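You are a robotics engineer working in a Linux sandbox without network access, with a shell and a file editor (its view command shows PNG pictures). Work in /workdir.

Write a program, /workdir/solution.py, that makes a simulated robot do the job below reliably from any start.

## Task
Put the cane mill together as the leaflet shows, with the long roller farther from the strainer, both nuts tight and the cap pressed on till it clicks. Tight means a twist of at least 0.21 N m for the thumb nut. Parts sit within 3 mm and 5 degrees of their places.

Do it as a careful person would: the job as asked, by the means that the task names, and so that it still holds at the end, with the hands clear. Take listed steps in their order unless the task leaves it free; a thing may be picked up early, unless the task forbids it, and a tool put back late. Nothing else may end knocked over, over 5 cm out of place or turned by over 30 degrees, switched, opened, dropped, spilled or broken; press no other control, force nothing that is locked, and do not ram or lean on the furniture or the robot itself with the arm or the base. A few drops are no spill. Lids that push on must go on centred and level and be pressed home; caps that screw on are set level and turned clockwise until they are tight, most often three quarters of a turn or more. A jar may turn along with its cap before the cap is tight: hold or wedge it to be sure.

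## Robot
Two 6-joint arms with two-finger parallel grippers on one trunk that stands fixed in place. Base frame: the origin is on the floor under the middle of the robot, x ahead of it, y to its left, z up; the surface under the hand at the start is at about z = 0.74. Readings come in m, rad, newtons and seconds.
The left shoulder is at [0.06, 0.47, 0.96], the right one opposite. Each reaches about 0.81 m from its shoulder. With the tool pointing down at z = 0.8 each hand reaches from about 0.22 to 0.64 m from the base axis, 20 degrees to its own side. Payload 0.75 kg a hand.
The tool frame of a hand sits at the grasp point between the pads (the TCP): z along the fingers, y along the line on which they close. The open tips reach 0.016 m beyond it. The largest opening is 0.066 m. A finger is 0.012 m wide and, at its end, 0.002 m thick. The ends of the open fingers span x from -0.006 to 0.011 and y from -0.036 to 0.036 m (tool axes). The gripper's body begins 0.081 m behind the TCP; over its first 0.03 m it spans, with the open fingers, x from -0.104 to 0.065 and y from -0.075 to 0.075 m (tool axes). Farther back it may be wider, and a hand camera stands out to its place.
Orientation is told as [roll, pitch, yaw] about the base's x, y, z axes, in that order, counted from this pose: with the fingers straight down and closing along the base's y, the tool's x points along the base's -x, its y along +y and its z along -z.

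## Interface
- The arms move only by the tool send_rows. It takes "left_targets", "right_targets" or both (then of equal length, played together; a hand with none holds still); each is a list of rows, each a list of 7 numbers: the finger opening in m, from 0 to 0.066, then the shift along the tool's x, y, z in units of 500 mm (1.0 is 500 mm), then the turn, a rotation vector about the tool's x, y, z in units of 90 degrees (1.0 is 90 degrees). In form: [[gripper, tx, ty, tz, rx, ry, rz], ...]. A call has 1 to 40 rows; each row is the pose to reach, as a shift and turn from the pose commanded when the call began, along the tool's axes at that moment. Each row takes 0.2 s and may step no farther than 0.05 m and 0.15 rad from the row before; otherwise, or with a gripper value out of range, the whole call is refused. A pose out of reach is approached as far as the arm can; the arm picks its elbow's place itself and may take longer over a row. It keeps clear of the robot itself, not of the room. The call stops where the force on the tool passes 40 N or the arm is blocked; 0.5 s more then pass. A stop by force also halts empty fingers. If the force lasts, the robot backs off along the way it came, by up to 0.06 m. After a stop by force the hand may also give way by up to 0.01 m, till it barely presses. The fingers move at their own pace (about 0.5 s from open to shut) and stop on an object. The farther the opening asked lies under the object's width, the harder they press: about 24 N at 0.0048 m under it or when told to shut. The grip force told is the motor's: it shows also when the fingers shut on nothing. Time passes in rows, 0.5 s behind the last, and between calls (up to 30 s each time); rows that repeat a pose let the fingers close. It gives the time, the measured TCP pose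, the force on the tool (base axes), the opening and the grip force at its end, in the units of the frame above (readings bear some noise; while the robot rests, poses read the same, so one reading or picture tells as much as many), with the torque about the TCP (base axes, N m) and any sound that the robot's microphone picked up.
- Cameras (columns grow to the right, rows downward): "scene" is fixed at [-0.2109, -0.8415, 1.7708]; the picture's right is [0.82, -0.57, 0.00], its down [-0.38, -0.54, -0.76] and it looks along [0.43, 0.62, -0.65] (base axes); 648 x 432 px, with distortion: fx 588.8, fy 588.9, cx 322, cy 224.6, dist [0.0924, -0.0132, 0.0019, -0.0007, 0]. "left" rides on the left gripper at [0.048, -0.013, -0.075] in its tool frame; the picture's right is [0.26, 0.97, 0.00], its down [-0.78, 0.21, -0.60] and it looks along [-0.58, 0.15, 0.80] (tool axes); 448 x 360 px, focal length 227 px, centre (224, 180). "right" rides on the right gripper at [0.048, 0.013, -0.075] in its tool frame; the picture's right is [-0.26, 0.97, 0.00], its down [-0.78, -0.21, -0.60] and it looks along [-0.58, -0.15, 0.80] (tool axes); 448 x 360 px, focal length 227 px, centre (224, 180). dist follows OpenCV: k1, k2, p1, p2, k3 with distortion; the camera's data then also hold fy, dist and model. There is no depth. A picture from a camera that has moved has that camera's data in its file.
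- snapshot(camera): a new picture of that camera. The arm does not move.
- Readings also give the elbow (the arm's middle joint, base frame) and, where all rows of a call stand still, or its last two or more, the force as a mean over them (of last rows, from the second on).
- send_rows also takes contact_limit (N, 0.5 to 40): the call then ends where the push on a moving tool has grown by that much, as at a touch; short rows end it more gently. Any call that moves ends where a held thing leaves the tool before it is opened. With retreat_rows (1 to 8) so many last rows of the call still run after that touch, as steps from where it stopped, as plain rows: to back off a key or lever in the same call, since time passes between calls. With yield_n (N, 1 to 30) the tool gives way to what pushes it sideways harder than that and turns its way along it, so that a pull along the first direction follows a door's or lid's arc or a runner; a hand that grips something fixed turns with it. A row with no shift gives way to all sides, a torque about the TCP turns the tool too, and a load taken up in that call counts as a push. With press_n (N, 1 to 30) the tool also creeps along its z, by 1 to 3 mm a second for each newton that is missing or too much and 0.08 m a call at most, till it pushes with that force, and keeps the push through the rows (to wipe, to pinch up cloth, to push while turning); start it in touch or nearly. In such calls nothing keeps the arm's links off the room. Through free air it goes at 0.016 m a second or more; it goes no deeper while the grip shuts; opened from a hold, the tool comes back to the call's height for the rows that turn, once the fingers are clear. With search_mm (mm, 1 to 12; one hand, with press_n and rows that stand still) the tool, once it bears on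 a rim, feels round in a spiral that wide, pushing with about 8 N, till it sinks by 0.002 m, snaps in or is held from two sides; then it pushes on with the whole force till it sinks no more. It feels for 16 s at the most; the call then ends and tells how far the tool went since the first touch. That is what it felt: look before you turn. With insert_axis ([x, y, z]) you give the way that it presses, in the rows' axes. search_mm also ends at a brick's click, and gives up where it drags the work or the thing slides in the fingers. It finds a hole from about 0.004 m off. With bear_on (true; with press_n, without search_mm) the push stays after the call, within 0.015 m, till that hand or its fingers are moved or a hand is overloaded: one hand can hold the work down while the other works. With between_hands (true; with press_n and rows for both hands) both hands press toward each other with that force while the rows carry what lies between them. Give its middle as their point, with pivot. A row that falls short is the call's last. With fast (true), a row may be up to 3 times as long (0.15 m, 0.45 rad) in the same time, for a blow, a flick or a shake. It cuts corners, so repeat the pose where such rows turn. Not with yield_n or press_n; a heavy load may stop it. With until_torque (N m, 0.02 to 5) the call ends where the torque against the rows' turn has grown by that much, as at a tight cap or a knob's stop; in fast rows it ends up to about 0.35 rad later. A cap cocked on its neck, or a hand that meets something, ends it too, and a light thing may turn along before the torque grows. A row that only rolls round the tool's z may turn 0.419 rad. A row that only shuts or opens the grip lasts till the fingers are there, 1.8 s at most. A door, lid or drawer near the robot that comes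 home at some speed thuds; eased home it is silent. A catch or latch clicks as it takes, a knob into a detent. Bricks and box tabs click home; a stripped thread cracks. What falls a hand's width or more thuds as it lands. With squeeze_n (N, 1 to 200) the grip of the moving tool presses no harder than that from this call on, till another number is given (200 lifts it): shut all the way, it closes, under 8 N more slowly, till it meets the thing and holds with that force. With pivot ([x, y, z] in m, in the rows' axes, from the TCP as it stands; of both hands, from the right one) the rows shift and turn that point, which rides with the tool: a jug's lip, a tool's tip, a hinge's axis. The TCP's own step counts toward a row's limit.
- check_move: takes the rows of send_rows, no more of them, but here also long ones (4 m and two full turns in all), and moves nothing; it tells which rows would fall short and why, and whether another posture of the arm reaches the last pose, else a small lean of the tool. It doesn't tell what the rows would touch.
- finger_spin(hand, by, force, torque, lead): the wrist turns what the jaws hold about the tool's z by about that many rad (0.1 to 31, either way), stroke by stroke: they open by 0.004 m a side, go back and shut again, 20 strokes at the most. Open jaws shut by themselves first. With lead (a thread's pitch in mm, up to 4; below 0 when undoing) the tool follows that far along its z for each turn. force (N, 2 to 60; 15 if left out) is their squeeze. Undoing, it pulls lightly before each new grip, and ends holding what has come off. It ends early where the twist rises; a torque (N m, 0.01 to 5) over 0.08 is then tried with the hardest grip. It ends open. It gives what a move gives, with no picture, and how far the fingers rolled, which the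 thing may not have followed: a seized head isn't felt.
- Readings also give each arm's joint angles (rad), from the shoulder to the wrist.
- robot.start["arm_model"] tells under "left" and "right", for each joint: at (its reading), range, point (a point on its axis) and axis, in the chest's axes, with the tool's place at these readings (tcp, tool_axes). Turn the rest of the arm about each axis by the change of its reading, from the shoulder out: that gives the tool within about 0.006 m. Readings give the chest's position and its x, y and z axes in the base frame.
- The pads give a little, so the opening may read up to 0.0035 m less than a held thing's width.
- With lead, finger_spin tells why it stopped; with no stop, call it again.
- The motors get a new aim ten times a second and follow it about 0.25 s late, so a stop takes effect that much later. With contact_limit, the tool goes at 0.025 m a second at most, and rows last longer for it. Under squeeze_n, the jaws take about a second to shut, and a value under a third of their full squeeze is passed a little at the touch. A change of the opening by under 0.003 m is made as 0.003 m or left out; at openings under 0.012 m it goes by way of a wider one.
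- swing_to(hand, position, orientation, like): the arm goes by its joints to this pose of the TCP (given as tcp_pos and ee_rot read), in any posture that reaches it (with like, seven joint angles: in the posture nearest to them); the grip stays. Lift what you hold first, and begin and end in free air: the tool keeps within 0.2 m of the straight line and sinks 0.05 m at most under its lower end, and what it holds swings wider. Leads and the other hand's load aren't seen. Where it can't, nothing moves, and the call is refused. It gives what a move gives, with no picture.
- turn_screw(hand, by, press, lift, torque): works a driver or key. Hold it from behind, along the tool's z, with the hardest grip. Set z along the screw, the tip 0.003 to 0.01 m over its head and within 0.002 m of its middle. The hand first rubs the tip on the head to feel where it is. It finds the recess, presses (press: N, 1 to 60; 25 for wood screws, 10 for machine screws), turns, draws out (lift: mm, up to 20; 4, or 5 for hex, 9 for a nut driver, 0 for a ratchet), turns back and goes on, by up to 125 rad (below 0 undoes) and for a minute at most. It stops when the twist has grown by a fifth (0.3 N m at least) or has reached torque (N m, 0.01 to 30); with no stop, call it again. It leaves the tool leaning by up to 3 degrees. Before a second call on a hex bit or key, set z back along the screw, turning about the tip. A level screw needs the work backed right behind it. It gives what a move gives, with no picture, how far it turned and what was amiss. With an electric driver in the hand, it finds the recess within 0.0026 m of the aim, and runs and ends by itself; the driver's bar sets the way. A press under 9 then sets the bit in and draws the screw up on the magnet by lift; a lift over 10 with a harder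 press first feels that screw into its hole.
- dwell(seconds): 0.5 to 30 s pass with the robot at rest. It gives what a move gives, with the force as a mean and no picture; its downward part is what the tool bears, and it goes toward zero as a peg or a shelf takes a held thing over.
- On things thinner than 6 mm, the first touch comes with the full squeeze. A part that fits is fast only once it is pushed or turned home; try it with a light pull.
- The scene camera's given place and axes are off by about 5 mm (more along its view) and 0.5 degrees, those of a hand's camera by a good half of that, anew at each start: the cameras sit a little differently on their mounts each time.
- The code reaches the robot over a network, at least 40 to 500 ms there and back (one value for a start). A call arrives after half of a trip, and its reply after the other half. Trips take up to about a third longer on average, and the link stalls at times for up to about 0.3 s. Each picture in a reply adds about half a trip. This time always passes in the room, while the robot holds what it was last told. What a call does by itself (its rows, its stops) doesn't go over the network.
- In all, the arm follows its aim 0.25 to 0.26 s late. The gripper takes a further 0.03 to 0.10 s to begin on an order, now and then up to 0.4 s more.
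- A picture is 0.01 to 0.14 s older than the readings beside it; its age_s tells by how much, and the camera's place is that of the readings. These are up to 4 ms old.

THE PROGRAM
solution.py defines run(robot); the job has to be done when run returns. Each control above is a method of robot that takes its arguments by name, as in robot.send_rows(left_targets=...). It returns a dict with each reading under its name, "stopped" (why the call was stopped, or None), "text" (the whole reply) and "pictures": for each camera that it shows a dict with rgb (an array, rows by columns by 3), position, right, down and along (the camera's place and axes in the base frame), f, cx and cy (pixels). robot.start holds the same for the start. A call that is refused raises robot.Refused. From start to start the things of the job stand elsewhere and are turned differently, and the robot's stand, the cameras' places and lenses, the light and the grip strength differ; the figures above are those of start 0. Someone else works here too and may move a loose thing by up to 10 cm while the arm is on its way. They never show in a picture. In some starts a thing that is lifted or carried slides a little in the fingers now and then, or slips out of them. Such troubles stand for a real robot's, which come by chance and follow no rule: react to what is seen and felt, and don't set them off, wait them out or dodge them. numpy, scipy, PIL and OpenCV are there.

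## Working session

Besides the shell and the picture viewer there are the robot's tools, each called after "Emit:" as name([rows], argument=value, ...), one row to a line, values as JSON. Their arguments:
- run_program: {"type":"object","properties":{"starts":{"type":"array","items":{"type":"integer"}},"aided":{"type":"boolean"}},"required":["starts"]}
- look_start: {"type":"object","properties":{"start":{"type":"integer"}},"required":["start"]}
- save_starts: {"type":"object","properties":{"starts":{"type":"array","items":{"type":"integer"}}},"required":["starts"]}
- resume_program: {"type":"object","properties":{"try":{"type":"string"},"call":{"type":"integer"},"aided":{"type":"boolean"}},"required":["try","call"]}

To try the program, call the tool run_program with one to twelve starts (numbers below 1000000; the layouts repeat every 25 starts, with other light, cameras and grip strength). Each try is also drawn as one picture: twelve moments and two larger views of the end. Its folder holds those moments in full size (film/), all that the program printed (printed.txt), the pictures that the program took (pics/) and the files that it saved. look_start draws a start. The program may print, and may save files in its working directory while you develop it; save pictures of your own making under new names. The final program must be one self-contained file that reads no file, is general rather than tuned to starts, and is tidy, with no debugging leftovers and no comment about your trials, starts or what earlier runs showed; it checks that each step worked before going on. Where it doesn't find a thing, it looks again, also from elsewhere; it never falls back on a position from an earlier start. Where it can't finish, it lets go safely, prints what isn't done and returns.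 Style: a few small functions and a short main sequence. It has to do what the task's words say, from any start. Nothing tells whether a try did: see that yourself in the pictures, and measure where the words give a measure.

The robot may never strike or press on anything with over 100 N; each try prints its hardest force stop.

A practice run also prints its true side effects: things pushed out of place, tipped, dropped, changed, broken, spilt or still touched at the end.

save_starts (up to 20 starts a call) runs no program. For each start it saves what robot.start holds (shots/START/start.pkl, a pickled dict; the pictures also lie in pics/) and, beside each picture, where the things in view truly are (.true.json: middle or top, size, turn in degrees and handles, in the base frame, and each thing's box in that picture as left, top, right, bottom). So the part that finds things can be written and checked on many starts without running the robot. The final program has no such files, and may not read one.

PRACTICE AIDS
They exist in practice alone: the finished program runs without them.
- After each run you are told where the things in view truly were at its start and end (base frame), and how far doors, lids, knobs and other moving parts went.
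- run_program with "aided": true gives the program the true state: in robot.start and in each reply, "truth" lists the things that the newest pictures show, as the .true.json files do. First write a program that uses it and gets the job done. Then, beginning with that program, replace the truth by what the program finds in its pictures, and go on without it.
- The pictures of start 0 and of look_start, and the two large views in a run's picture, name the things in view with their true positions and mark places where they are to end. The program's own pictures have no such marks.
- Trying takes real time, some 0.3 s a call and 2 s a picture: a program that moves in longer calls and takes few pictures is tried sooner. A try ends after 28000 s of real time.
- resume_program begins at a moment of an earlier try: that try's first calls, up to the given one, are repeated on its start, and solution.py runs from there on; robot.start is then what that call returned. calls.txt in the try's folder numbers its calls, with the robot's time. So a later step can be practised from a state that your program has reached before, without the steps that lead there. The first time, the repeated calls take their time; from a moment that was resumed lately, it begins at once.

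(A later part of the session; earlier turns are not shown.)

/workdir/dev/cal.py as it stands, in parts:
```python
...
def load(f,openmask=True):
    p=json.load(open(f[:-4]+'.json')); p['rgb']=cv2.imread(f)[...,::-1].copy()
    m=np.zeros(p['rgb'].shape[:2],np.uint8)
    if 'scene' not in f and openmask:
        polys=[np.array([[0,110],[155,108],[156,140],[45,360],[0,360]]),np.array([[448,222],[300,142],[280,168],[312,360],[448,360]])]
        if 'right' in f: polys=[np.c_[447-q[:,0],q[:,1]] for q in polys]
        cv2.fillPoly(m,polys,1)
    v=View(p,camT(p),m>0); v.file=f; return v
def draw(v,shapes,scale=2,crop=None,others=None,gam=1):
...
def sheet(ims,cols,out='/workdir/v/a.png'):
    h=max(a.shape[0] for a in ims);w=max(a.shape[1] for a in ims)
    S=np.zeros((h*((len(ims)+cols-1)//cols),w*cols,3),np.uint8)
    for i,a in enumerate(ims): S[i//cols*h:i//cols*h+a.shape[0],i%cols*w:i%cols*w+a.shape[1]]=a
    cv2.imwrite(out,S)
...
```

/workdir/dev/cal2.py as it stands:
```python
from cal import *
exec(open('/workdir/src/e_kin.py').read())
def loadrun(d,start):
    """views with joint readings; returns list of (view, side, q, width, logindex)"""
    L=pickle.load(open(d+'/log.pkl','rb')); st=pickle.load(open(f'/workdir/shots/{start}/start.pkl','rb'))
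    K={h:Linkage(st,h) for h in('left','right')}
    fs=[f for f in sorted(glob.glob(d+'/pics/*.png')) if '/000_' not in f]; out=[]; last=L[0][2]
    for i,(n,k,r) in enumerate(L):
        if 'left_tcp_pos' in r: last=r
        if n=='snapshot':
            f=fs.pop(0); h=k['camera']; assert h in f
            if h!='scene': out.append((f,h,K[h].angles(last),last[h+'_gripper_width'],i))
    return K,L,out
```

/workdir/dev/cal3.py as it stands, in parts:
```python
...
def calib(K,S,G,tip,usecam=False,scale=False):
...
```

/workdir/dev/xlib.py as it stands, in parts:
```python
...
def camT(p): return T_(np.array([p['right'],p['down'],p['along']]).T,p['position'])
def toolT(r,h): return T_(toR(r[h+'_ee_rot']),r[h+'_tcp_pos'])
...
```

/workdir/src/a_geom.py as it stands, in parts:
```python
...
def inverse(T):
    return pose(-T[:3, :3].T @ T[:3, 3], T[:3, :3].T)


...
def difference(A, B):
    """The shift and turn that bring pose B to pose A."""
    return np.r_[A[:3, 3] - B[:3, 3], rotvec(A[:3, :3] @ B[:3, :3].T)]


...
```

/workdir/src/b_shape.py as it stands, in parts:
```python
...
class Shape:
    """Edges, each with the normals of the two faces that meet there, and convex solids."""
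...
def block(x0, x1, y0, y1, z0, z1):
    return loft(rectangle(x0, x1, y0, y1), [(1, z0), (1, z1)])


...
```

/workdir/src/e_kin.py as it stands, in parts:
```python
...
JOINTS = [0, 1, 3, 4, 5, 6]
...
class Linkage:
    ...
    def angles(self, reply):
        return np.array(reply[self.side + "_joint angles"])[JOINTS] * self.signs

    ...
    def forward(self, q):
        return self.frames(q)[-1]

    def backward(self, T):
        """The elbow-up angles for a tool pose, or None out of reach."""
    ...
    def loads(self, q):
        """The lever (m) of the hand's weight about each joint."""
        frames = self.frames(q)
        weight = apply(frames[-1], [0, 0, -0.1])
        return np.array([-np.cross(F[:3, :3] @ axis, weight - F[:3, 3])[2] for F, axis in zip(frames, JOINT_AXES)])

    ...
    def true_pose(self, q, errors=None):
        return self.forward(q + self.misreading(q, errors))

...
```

View /workdir/v/lay.png

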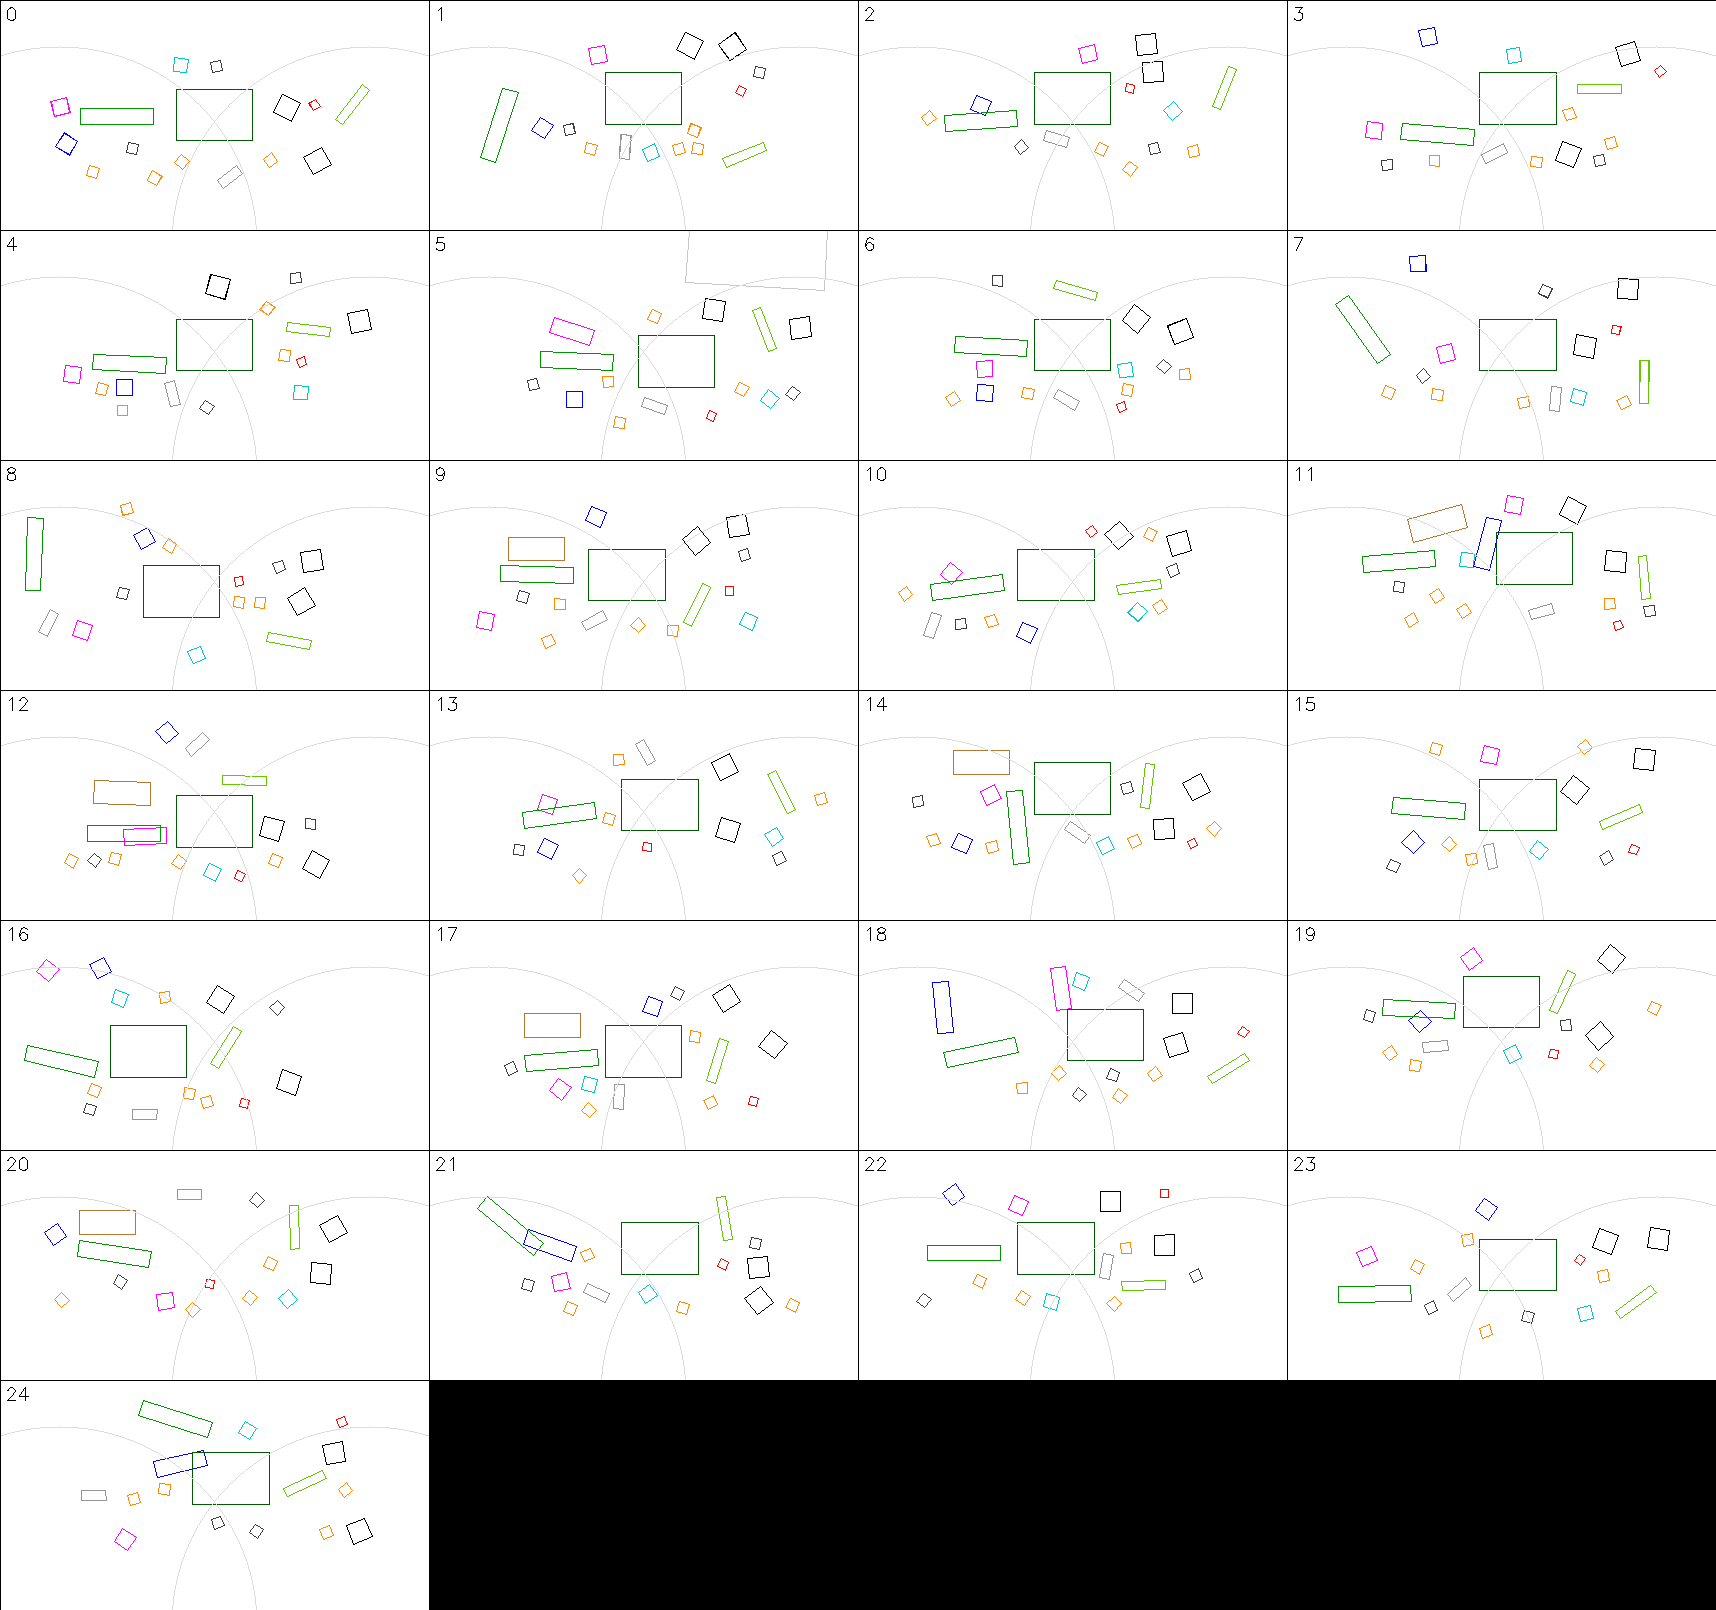

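```bash
cd /workdir && grep -h -i "refus" runs/*/printed.txt | cut -c1-330 | sort | uniq -c | sort -rn | head -8; python - <<'E'
import sys; sys.path.insert(0,'dev')
from cal2 import *
K,L,V=loadrun('runs/006_start0',0)
print(K['left'].limits, K['right'].limits, K['left'].signs,K['right'].signs)
n,k,r=L[5]; print(n,k); print(r['text'] if 'text' in r else r); print({a:b for a,b in r.items() if a!='text'})
from xlib import toolT
for h in K:
    E1=[];E2=[];E3=[]
    for f,hh,q,w,i in V[:44]:
        if hh!=h: continue
        j=i
        while 'left_tcp_pos' not in L[j][2]: j-=1
        r=L[j][2]; Tr=toolT(r,h); Tc=camT(json.load(open(f[:-4]+'.json')))@inverse(K[h].given_mount); Tq=K[h].forward(q)
        E1.append(difference(Tr,Tc)); E2.append(difference(Tq,Tc)); E3.append(difference(Tq,Tr))
    for E in(E1,E2,E3): print(h,np.mean(E,0)*1e3,np.std(E,0)*1e3)
E
cat dev/x4.py
```

```text
      4 refused it found no way there; nothing moved
      1 refused it found no way there; nothing moved [0.29 0.44 0.89]
      1 refused it found no way there; nothing moved [0.29 0.44 0.83]
      1 ['Refused', 'start']
[[-3.05  3.05]
 [-1.82  1.22]
 [ 0.03  3.11]
 [-3.05  3.05]
 [-1.83  2.2 ]
 [-3.05  3.05]] [[-3.05  3.05]
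 [-1.82  1.22]
 [ 0.03  3.11]
 [-3.05  3.05]
 [-1.83  2.2 ]
 [-3.05  3.05]] [-1.  1.  1. -1.  1. -1.] [1. 1. 1. 1. 1. 1.]
snapshot {'camera': 'left'}
taken
{'stopped': None, 'taken': '', 'truth': [{'name': 'bronze bush', 'centre': [0.279, 0.368, 0.75], 'size': [0.032, 0.032, 0.019], 'yaw': 166.0, 'tilt': 0, 'foot_top_z': [0.74, 0.759]}, {'name': 'bronze bush', 'centre': [0.26, 0.181, 0.75], 'size': [0.032, 0.032, 0.019], 'yaw': 149.0, 'tilt': 0, 'foot_top_z': [0.74, 0.759]}, {'name': 'bronze bush', 'centre': [0.309, 0.099, 0.75], 'size': [0.032, 0.032, 0.019], 'yaw': -133.0, 'tilt': 0, 'foot_top_z': [0.74, 0.759]}, {'name': 'bronze bush', 'centre': [0.314, -0.17, 0.75], 'size': [0.032, 0.032, 0.019], 'yaw': 37.0, 'tilt': 0, 'foot_top_z': [0.74, 0.759]}, {'name': 'juice strainer', 'centre': [0.602, 0.102, 0.76], 'size': [0.041, 0.041, 0.04], 'yaw': 83.0, 'tilt': 0, 'foot_top_z': [0.74, 0.78]}, {'name': 'feed guide', 'centre': [0.264, -0.047, 0.78], 'size': [0.074, 0.03, 0.08], 'yaw': -53.0, 'tilt': 0, 'foot_top_z': [0.74, 0.82]}, {'name': 'long roller', 'centre': [0.364, 0.448, 0.818], 'size': [0.048, 0.048, 0.155], 'yaw': 58.0, 'tilt': 0, 'foot_top_z': [0.74, 0.895]}, {'name': 'mill gear', 'centre': [0.473, -0.22, 0.751], 'size': [0.061, 0.061, 0.022], 'yaw': 153.0, 'tilt': 0, 'foot_top_z': [0.74, 0.762]}, {'name': 'short roller', 'centre': [0.476, 0.466, 0.804], 'size': [0.048, 0.048, 0.128], 'yaw': -76.0, 'tilt': 0, 'foot_top_z': [0.74, 0.867]}, {'name': 'mill gear', 'centre': [0.312, -0.312, 0.751], 'size': [0.061, 0.061, 0.022], 'yaw': -151.0, 'tilt': 0, 'foot_top_z': [0.74, 0.762]}, {'name': 'mill bridge', 'centre': [0.447, 0.295, 0.745], 'size': [0.22, 0.048, 0.011], 'yaw': -90.0, 'tilt': 0, 'foot_top_z': [0.74, 0.751]}, {'name': 'mill crank', 'centre': [0.483, -0.418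, 0.769], 'size': [0.132, 0.027, 0.058], 'yaw': -38.0, 'tilt': 0, 'foot_top_z': [0.74, 0.798]}, {'name': 'thumb nut', 'centre': [0.35, 0.249, 0.748], 'size': [0.031, 0.031, 0.016], 'yaw': -100.0, 'tilt': 0, 'foot_top_z': [0.74, 0.756]}, {'name': 'thumb nut', 'centre': [0.598, -0.006, 0.748], 'size': [0.031, 0.031, 0.016], 'yaw': -81.0, 'tilt': 0, 'foot_top_z': [0.74, 0.756]}, {'name': 'shaft cap', 'centre': [0.482, -0.304, 0.748], 'size': [0.025, 0.025, 0.017], 'yaw': 124.0, 'tilt': 0, 'foot_top_z': [0.74, 0.757]}, {'name': 'cane mill base', 'centre': [0.452, 0.0, 0.82], 'size': [0.232, 0.156, 0.161], 'yaw': -90.0, 'tilt': 0, 'foot_top_z': [0.74, 0.901]}], 'cams': {'left': {'position': array([0.45, 0.15, 1.02]), 'right': array([ 0.89, -0.38,  0.25]), 'down': array([-0.44, -0.55,  0.71]), 'along': array([-0.14, -0.74, -0.65]), 'f': 227.0, 'cx': 224.0, 'cy': 180.0, 'age_s': 0.038}}}
left [ 0.34 -0.47 -0.09  0.38  0.92 -0.74] [0.43 0.64 0.76 2.26 2.31 2.13]
left [ 0.16 -0.59 -0.03  1.    1.35 -1.34] [0.49 0.57 0.89 2.55 2.54 2.38]
left [-0.18 -0.12  0.06  0.62  0.43 -0.61] [0.27 0.3  0.34 0.97 1.12 0.93]
right [-0.15  0.03  0.58  0.82 -1.34 -1.03] [0.5  0.38 0.28 1.94 1.65 1.84]
right [-0.3  -0.15  0.76  0.5  -1.44 -0.04] [0.61 0.29 0.4  1.62 1.4  1.91]
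right [-0.15 -0.18  0.18 -0.33 -0.11  0.99] [0.3  0.26 0.36 1.25 1.14 0.68]
def run(robot):
    t0=time.time(); print('start',t0)
    b=Bot(robot)
    T={}
    for t in robot.start['truth']: T.setdefault(t['name'],[]).append(np.array(t['centre']))
    B=T['cane mill base'][0]; B[2]=.80
    rng=np.random.default_rng(1)
    home={'left':T_(ori(0,0),[.3,.45,1.05]),'right':T_(ori(0,0),[.3,-.45,1.05])}
    for h in home: b.swing(h,home[h])
    b.snap('scene')
    for h in home:
        n=0
        while n<22:
            R=ori(az(h,B)+rng.uniform(-.9,.9),rng.uniform(-.1,.7),rng.uniform(-1.3,1.3))
            P=viewR(b,h,B+rng.uniform(-.02,.02,3),rng.uniform(.2,.3),R,(224,100))
            if P[2,3]<.96 or b.kin[h].ik(P,[.8,.3,1.3,0,1.2,0]) is None: continue
            q=b.kin[h].ik(P,[.8,.3,1.3,0,1.2,0])
            if abs(q[3])>1.5 or q[4]<.25: continue
            if b.swing(h,P): b.snap(h); n+=1
        b.swing(h,home[h])
    print('views',time.time()-t0)
    if abs(B[0]-.452)<.01:
        for g in (.066,0.0):
            for sp in (0,1.57):
                b.swing('left',T_(ori(0,0,-sp),[.33,.08,.95])); b.rows('left',[b.cmd['left']]*3,g=g)
                b.swing('right',viewR(b,'right',[.33,.08,1.03],.24,ori(1.1,.75,0),(224,100))); b.snap('right'); b.snap('left')
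        b.swing('left',home['left'])
        for g in (.05,.035,.02,.01,0.): b.rows('left',[b.cmd['left']]*4,g=g); b.snap('left')
        h='right'; K=b.kin[h]
        b.swing(h,T_(ori(.8,.45),[.46,-.03,.95]))
        print('fine',len(b.log))
        q0=K.ik(b.cmd[h],Q(b.r,h)); w=np.array([.006,.032,.02,.012,.014,.014])
        for s in list(np.linspace(0,1,7)[1:])+list(np.linspace(1,-1,13)[1:])+list(np.linspace(-1,1,13)[1:])+[1,1]:
            b.rows(h,[K.fk(q0+w*s*1.3)])
    print('end',time.time())
    b.save()
```

```bash
cd /workdir && cat > dev/cgrip.py <<'E'
from cal2 import *
K,L,V=loadrun('runs/006_start0',0); C=pickle.load(open('dev/calib.pkl','rb'))
for h in K: K[h].errors,K[h].mount=C[0,h]
def gviews():
    out=[]
    for f,h,q,w,i in V[44:52]:
        if h!='right': continue
        j=i
        while 'left_tcp_pos' not in L[j][2]: j-=1
        r=L[j][2]; v=load(f); v.camera=inverse(K['left'].true_pose(K['left'].angles(r)))@K['right'].true_pose(q)@K['right'].mount; out.append((v,r['left_gripper_width']))
    return out
if __name__=='__main__':
    ims=[]
    for v,w in gviews():
        print(v.file,v.eye*1e3,w)
        S=block(-104,65,-75,75,-111,-81)
        a=draw(v,[Shape(S.edges)],2,gam=.5); ims.append(a)
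    sheet(ims,2)
E
python dev/cgrip.py
```

```text
runs/006_start0/pics/115_right.png [ 123.41 -174.33 -189.85] 0.0659
runs/006_start0/pics/121_right.png [-170.82 -125.03 -190.23] 0.0659
runs/006_start0/pics/127_right.png [ 122.82 -171.44 -190.47] 0.0
runs/006_start0/pics/133_right.png [-169.61 -123.51 -191.38] 0.0
```

View /workdir/v/a.png

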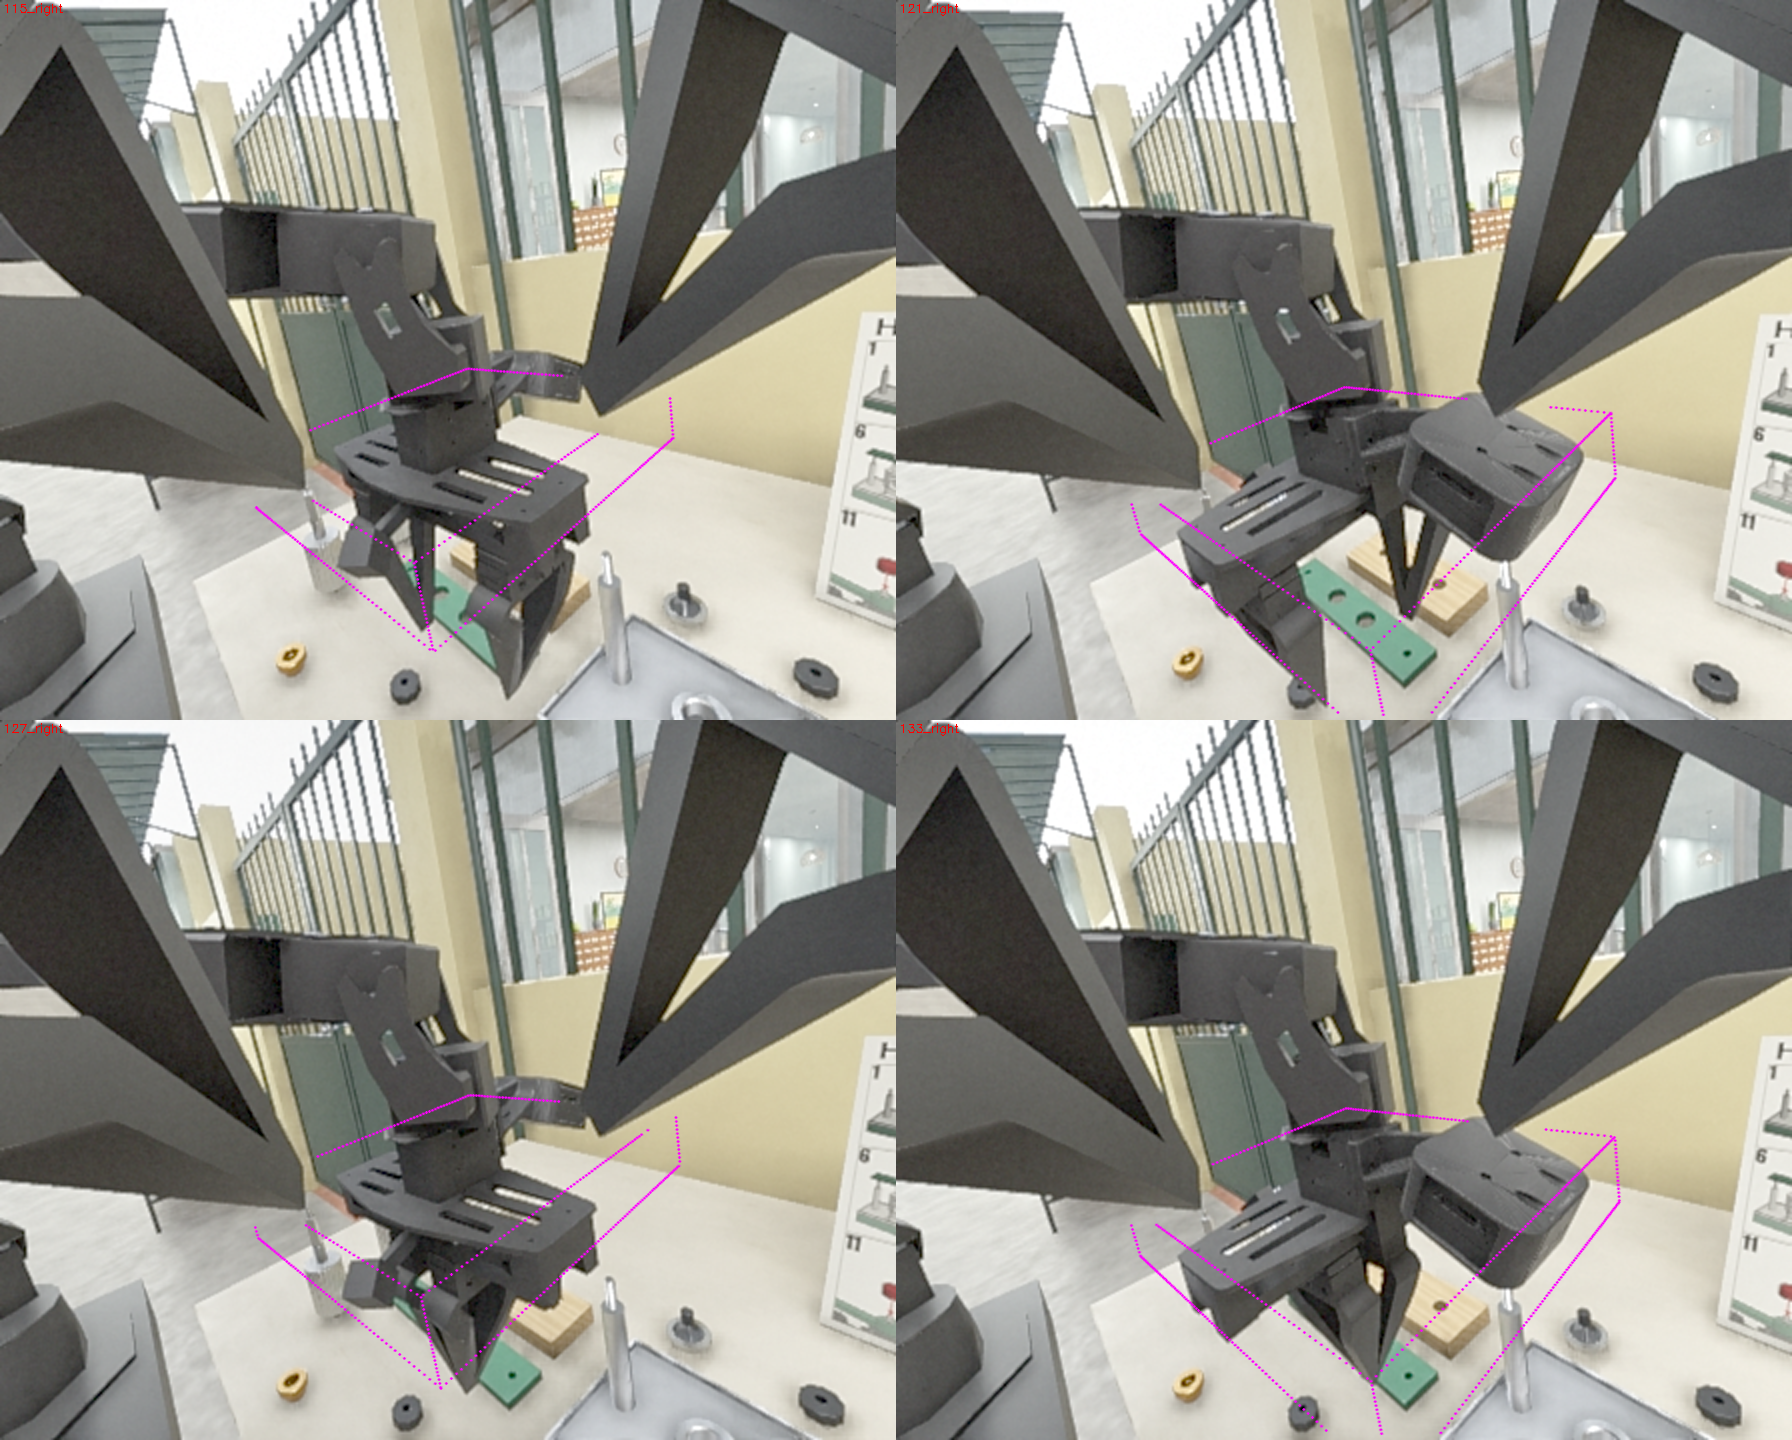

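```bash
cd /workdir && cat > dev/play.py <<'E'
from cal2 import *
from xlib import toolT
def rec(d,s):
    K,L,V=loadrun(d,s); prev={h:K[h].angles(L[0][2]) for h in K}; out=[]
    for n,k,r in L:
        if n=='swing_to':
            h=k['hand']; c=np.array(k['like'])[JOINTS]*K[h].signs; q=K[h].angles(r)
            out.append((h,q,c,c-prev[h],K[h].loads(q)))
        if 'left_tcp_pos' in r: prev={h:K[h].angles(r) for h in K}
    return out
for d,s in(('runs/006_start0',0),('runs/005_start0',0),('runs/006_start1',1),('runs/006_start8',8)):
    R=rec(d,s)
    for h in('left','right'):
        q,c,dq,ld=[np.array([r[i] for r in R if r[0]==h]) for i in(1,2,3,4)]; o=[]
        for j in range(6):
            for sg in(1,-1):
                m=(dq[:,j]*sg>.06); e=(q-c)[m,j]*1e3
                if j in(1,2,4):
                    A=np.c_[np.ones(m.sum()),ld[m,j]]; x=np.linalg.lstsq(A,e,rcond=None)[0]; o.append('%.0f%+.0fL(%.1f)'%(*x,np.std(e-A@x)))
                else: o.append('%.1f(%.1f)'%(e.mean(),e.std()))
            o.append('|')
        print(s,h[0],' '.join(o))
E
python dev/play.py; python - <<'E'
import sys; sys.path.insert(0,'/workdir/dev')
from cal2 import *
K,L,V=loadrun('/workdir/runs/006_start0',0)
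k=K['right']; q0=None
for n,a,r in L[-36:]:
    if 'cmd' in r:
        c=k.backward(r['cmd']['right']); q=k.angles(r)
        if q0 is None: q0=c; print(k.loads(q))
        print(n[:5],np.round((c-q0)*1e3),np.round((q-q0)*1e3),r['right_wrist_force'],r['time_s'])
E
```

```text
0 l -3.9(2.7) 3.1(1.7) | -41+89L(4.2) 3+85L(1.6) | -28+83L(2.0) -80+297L(9.9) | -5.0(3.8) 5.2(4.2) | -3-55L(5.5) 5+33L(2.6) | -5.7(3.3) 6.5(4.8) |
0 r -3.1(1.4) 3.9(2.0) | -12+31L(2.6) 0+93L(2.2) | -9+20L(3.7) -18+104L(4.7) | -5.8(1.9) 4.9(2.4) | -4+0L(3.8) 3+98L(4.0) | -6.0(3.3) 6.2(2.5) |
0 l -4.4(2.1) 3.7(0.1) | -8+22L(1.5) 1+97L(3.2) | -23+61L(2.4) 14+6L(2.5) | nan(nan) nan(nan) | -4+172L(2.6) 10-58L(2.9) | -7.9(5.2) 6.0(1.5) |
0 r -0.3(0.0) 4.1(1.6) | -10+23L(1.2) 4+94L(1.4) | -9+17L(2.3) 6+43L(2.6) | -5.1(0.0) 38.6(0.0) | -7+34L(2.8) 8+4L(2.9) | -8.0(11.6) 7.3(8.3) |
1 l -3.3(0.8) 3.1(1.8) | -26+54L(2.2) 5+83L(1.0) | -31+90L(1.7) 45-82L(4.1) | -4.4(3.9) 4.8(2.0) | -6+17L(4.4) 2+61L(1.8) | -4.9(2.9) 4.9(4.2) |
1 r -3.0(1.0) 3.3(1.0) | -6+23L(1.7) 4+83L(1.5) | -28+82L(3.7) 47-102L(3.0) | -4.0(2.8) 3.9(2.4) | -5+132L(2.5) 1+165L(4.7) | -4.9(2.2) 3.9(3.0) |
8 l -3.8(1.8) 3.9(1.1) | -20+48L(2.1) 0+90L(1.3) | -17+43L(1.5) 10+22L(4.1) | -2.5(2.3) 3.7(3.3) | -6-83L(3.9) 11-160L(2.7) | -3.9(2.8) 5.4(3.1) |
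8 r -3.5(1.0) 3.9(1.7) | -37+75L(4.5) 3+83L(1.9) | -27+83L(4.2) -121+423L(7.4) | -4.3(3.4) 6.3(2.9) | -3-30L(6.1) -1+109L(4.0) | -5.0(4.4) 4.8(3.5) |
[-0.    0.43  0.37  0.    0.07  0.  ]
send_ [0. 0. 0. 0. 0. 0.] [ 1.  9.  5. -6.  7.  6.] [-0.2, -1.2, -0.6] 153.6
swing [-301.  580. -364.   15.   83.   -5.] [-299.  581. -343.   12.   80.   -7.] [-5.9, -6.5, -1.9] 155.7
send_ [-300.  587. -360.   18.   86.   -2.] [-299.  592. -346.   17.   82.   -3.] [-5.9, -5.1, -1.5] 156.7
send_ [-299.  594. -355.   20.   90.    1.] [-299.  601. -348.   24.   91.   -5.] [-5.5, -4.7, -1.0] 157.7
send_ [-297.  601. -351.   23.   93.    4.] [-299.  608. -348.   22.   96.    4.] [-0.5, -2.1, 0.5] 158.8
send_ [-296.  608. -347.   25.   96.    7.] [-299.  613. -348.   22.   96.    4.] [0.8, 0.2, 1.5] 159.8
send_ [-295.  615. -343.   28.   99.   10.] [-299.  618. -343.   29.  100.    4.] [0.5, 0.5, 2.1] 160.9
send_ [-293.  622. -338.   31.  102.   13.] [-299.  623. -337.   33.  101.    6.] [1.6, 0.6, 2.4] 161.9
send_ [-295.  615. -343.   28.   99.   10.] [-297.  625. -336.   26.  101.    9.] [2.7, 1.6, 2.2] 162.9
send_ [-296.  608. -347.   25.   96.    7.] [-297.  625. -336.   22.   96.    9.] [3.2, 1.9, 0.3] 164.0
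send_ [-297.  601. -351.   23.   93.    4.] [-297.  625. -337.   22.   96.    2.] [-1.2, -0.1, -1.4] 165.1
send_ [-299.  594. -355.   20.   90.    1.] [-297.  625. -343.   22.   94.    2.] [-2.6, -2.4, -1.8] 166.1
send_ [-300.  587. -360.   18.   86.   -2.] [-299.  625. -346.   22.   93.   -0.] [0.2, -0.3, -2.1] 167.1
send_ [-301.  580. -364.   15.   83.   -5.] [-299.  623. -350.   19.   86.   -7.] [1.1, 1.9, -2.4] 168.0
send_ [-303.  573. -368.   12.   80.   -8.] [-300.  623. -358.   12.   89.   -7.] [0.5, 0.8, -2.4] 169.1
send_ [-304.  566. -373.   10.   77.  -12.] [-302.  618. -362.   12.   87.  -10.] [0.9, 0.4, -2.4] 170.1
send_ [-305.  560. -377.    7.   74.  -15.] [-302.  609. -364.    5.   80.  -10.] [-0.3, -0.5, -3.2] 171.1
send_ [-306.  553. -381.    5.   71.  -18.] [-302.  601. -367.    1.   79.  -10.] [0.0, 0.2, -2.8] 172.1
send_ [-308.  546. -386.    2.   68.  -21.] [-304.  597. -376.    3.   79.  -14.] [1.4, 0.8, -3.8] 173.2
send_ [-309.  539. -390.   -1.   65.  -24.] [-306.  587. -378.    3.   70.  -24.] [1.8, 2.0, -2.3] 174.2
send_ [-308.  546. -386.    2.   68.  -21.] [-306.  587. -378.    3.   70.  -24.] [3.7, 3.7, -0.2] 175.2
send_ [-306.  553. -381.    5.   71.  -18.] [-306.  585. -378.    3.   73.  -19.] [1.8, 1.2, -0.9] 176.2
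send_ [-305.  560. -377.    7.   74.  -15.] [-306.  585. -378.    3.   75.  -19.] [3.4, 2.5, -0.1] 177.2
send_ [-304.  566. -373.   10.   77.  -12.] [-306.  585. -372.   12.   75.  -19.] [2.2, 3.6, 1.3] 178.2
send_ [-303.  573. -368.   12.   80.   -8.] [-304.  585. -367.    8.   77.   -5.] [1.4, 1.4, 1.2] 179.2
send_ [-301.  580. -364.   15.   83.   -5.] [-304.  585. -365.   13.   82.   -5.] [1.0, 1.3, 2.7] 180.2
send_ [-300.  587. -360.   18.   86.   -2.] [-304.  594. -364.   17.   87.   -5.] [0.1, -0.4, 1.2] 181.2
send_ [-299.  594. -355.   20.   90.    1.] [-302.  599. -357.   22.   93.   -3.] [0.0, -1.1, -0.3] 182.2
send_ [-297.  601. -351.   23.   93.    4.] [-299.  606. -351.   20.   94.   -0.] [-0.2, -1.8, 1.7] 183.2
send_ [-296.  608. -347.   25.   96.    7.] [-299.  615. -348.   27.  101.   -0.] [0.4, 0.7, 2.0] 184.3
send_ [-295.  615. -343.   28.   99.   10.] [-299.  620. -344.   27.  101.    2.] [1.0, 0.8, 2.1] 185.3
send_ [-293.  622. -338.   31.  102.   13.] [-297.  623. -332.   29.  101.   11.] [-1.6, -1.5, 1.0] 186.4
send_ [-293.  622. -338.   31.  102.   13.] [-295.  627. -332.   29.  105.   13.] [-3.1, -4.3, -0.3] 187.4
send_ [-293.  622. -338.   31.  102.   13.] [-295.  627. -332.   29.  105.   13.] [-4.1, -3.8, 0.5] 188.5/workdir/dev/play.py:20: RuntimeWarning: Mean of empty slice.
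  else: o.append('%.1f(%.1f)'%(e.mean(),e.std()))
numpy/_core/_methods.py:144: RuntimeWarning: invalid value encountered in scalar divide
  ret = ret.dtype.type(ret / rcount)
numpy/_core/_methods.py:222: RuntimeWarning: Degrees of freedom <= 0 for slice
  ret = _var(a, axis=axis, dtype=dtype, out=out, ddof=ddof,
numpy/_core/_methods.py:180: RuntimeWarning: invalid value encountered in divide
  arrmean = um.true_divide(arrmean, div, out=arrmean,
numpy/_core/_methods.py:214: RuntimeWarning: invalid value encountered in scalar divide
  ret = ret.dtype.type(ret / rcount)
```

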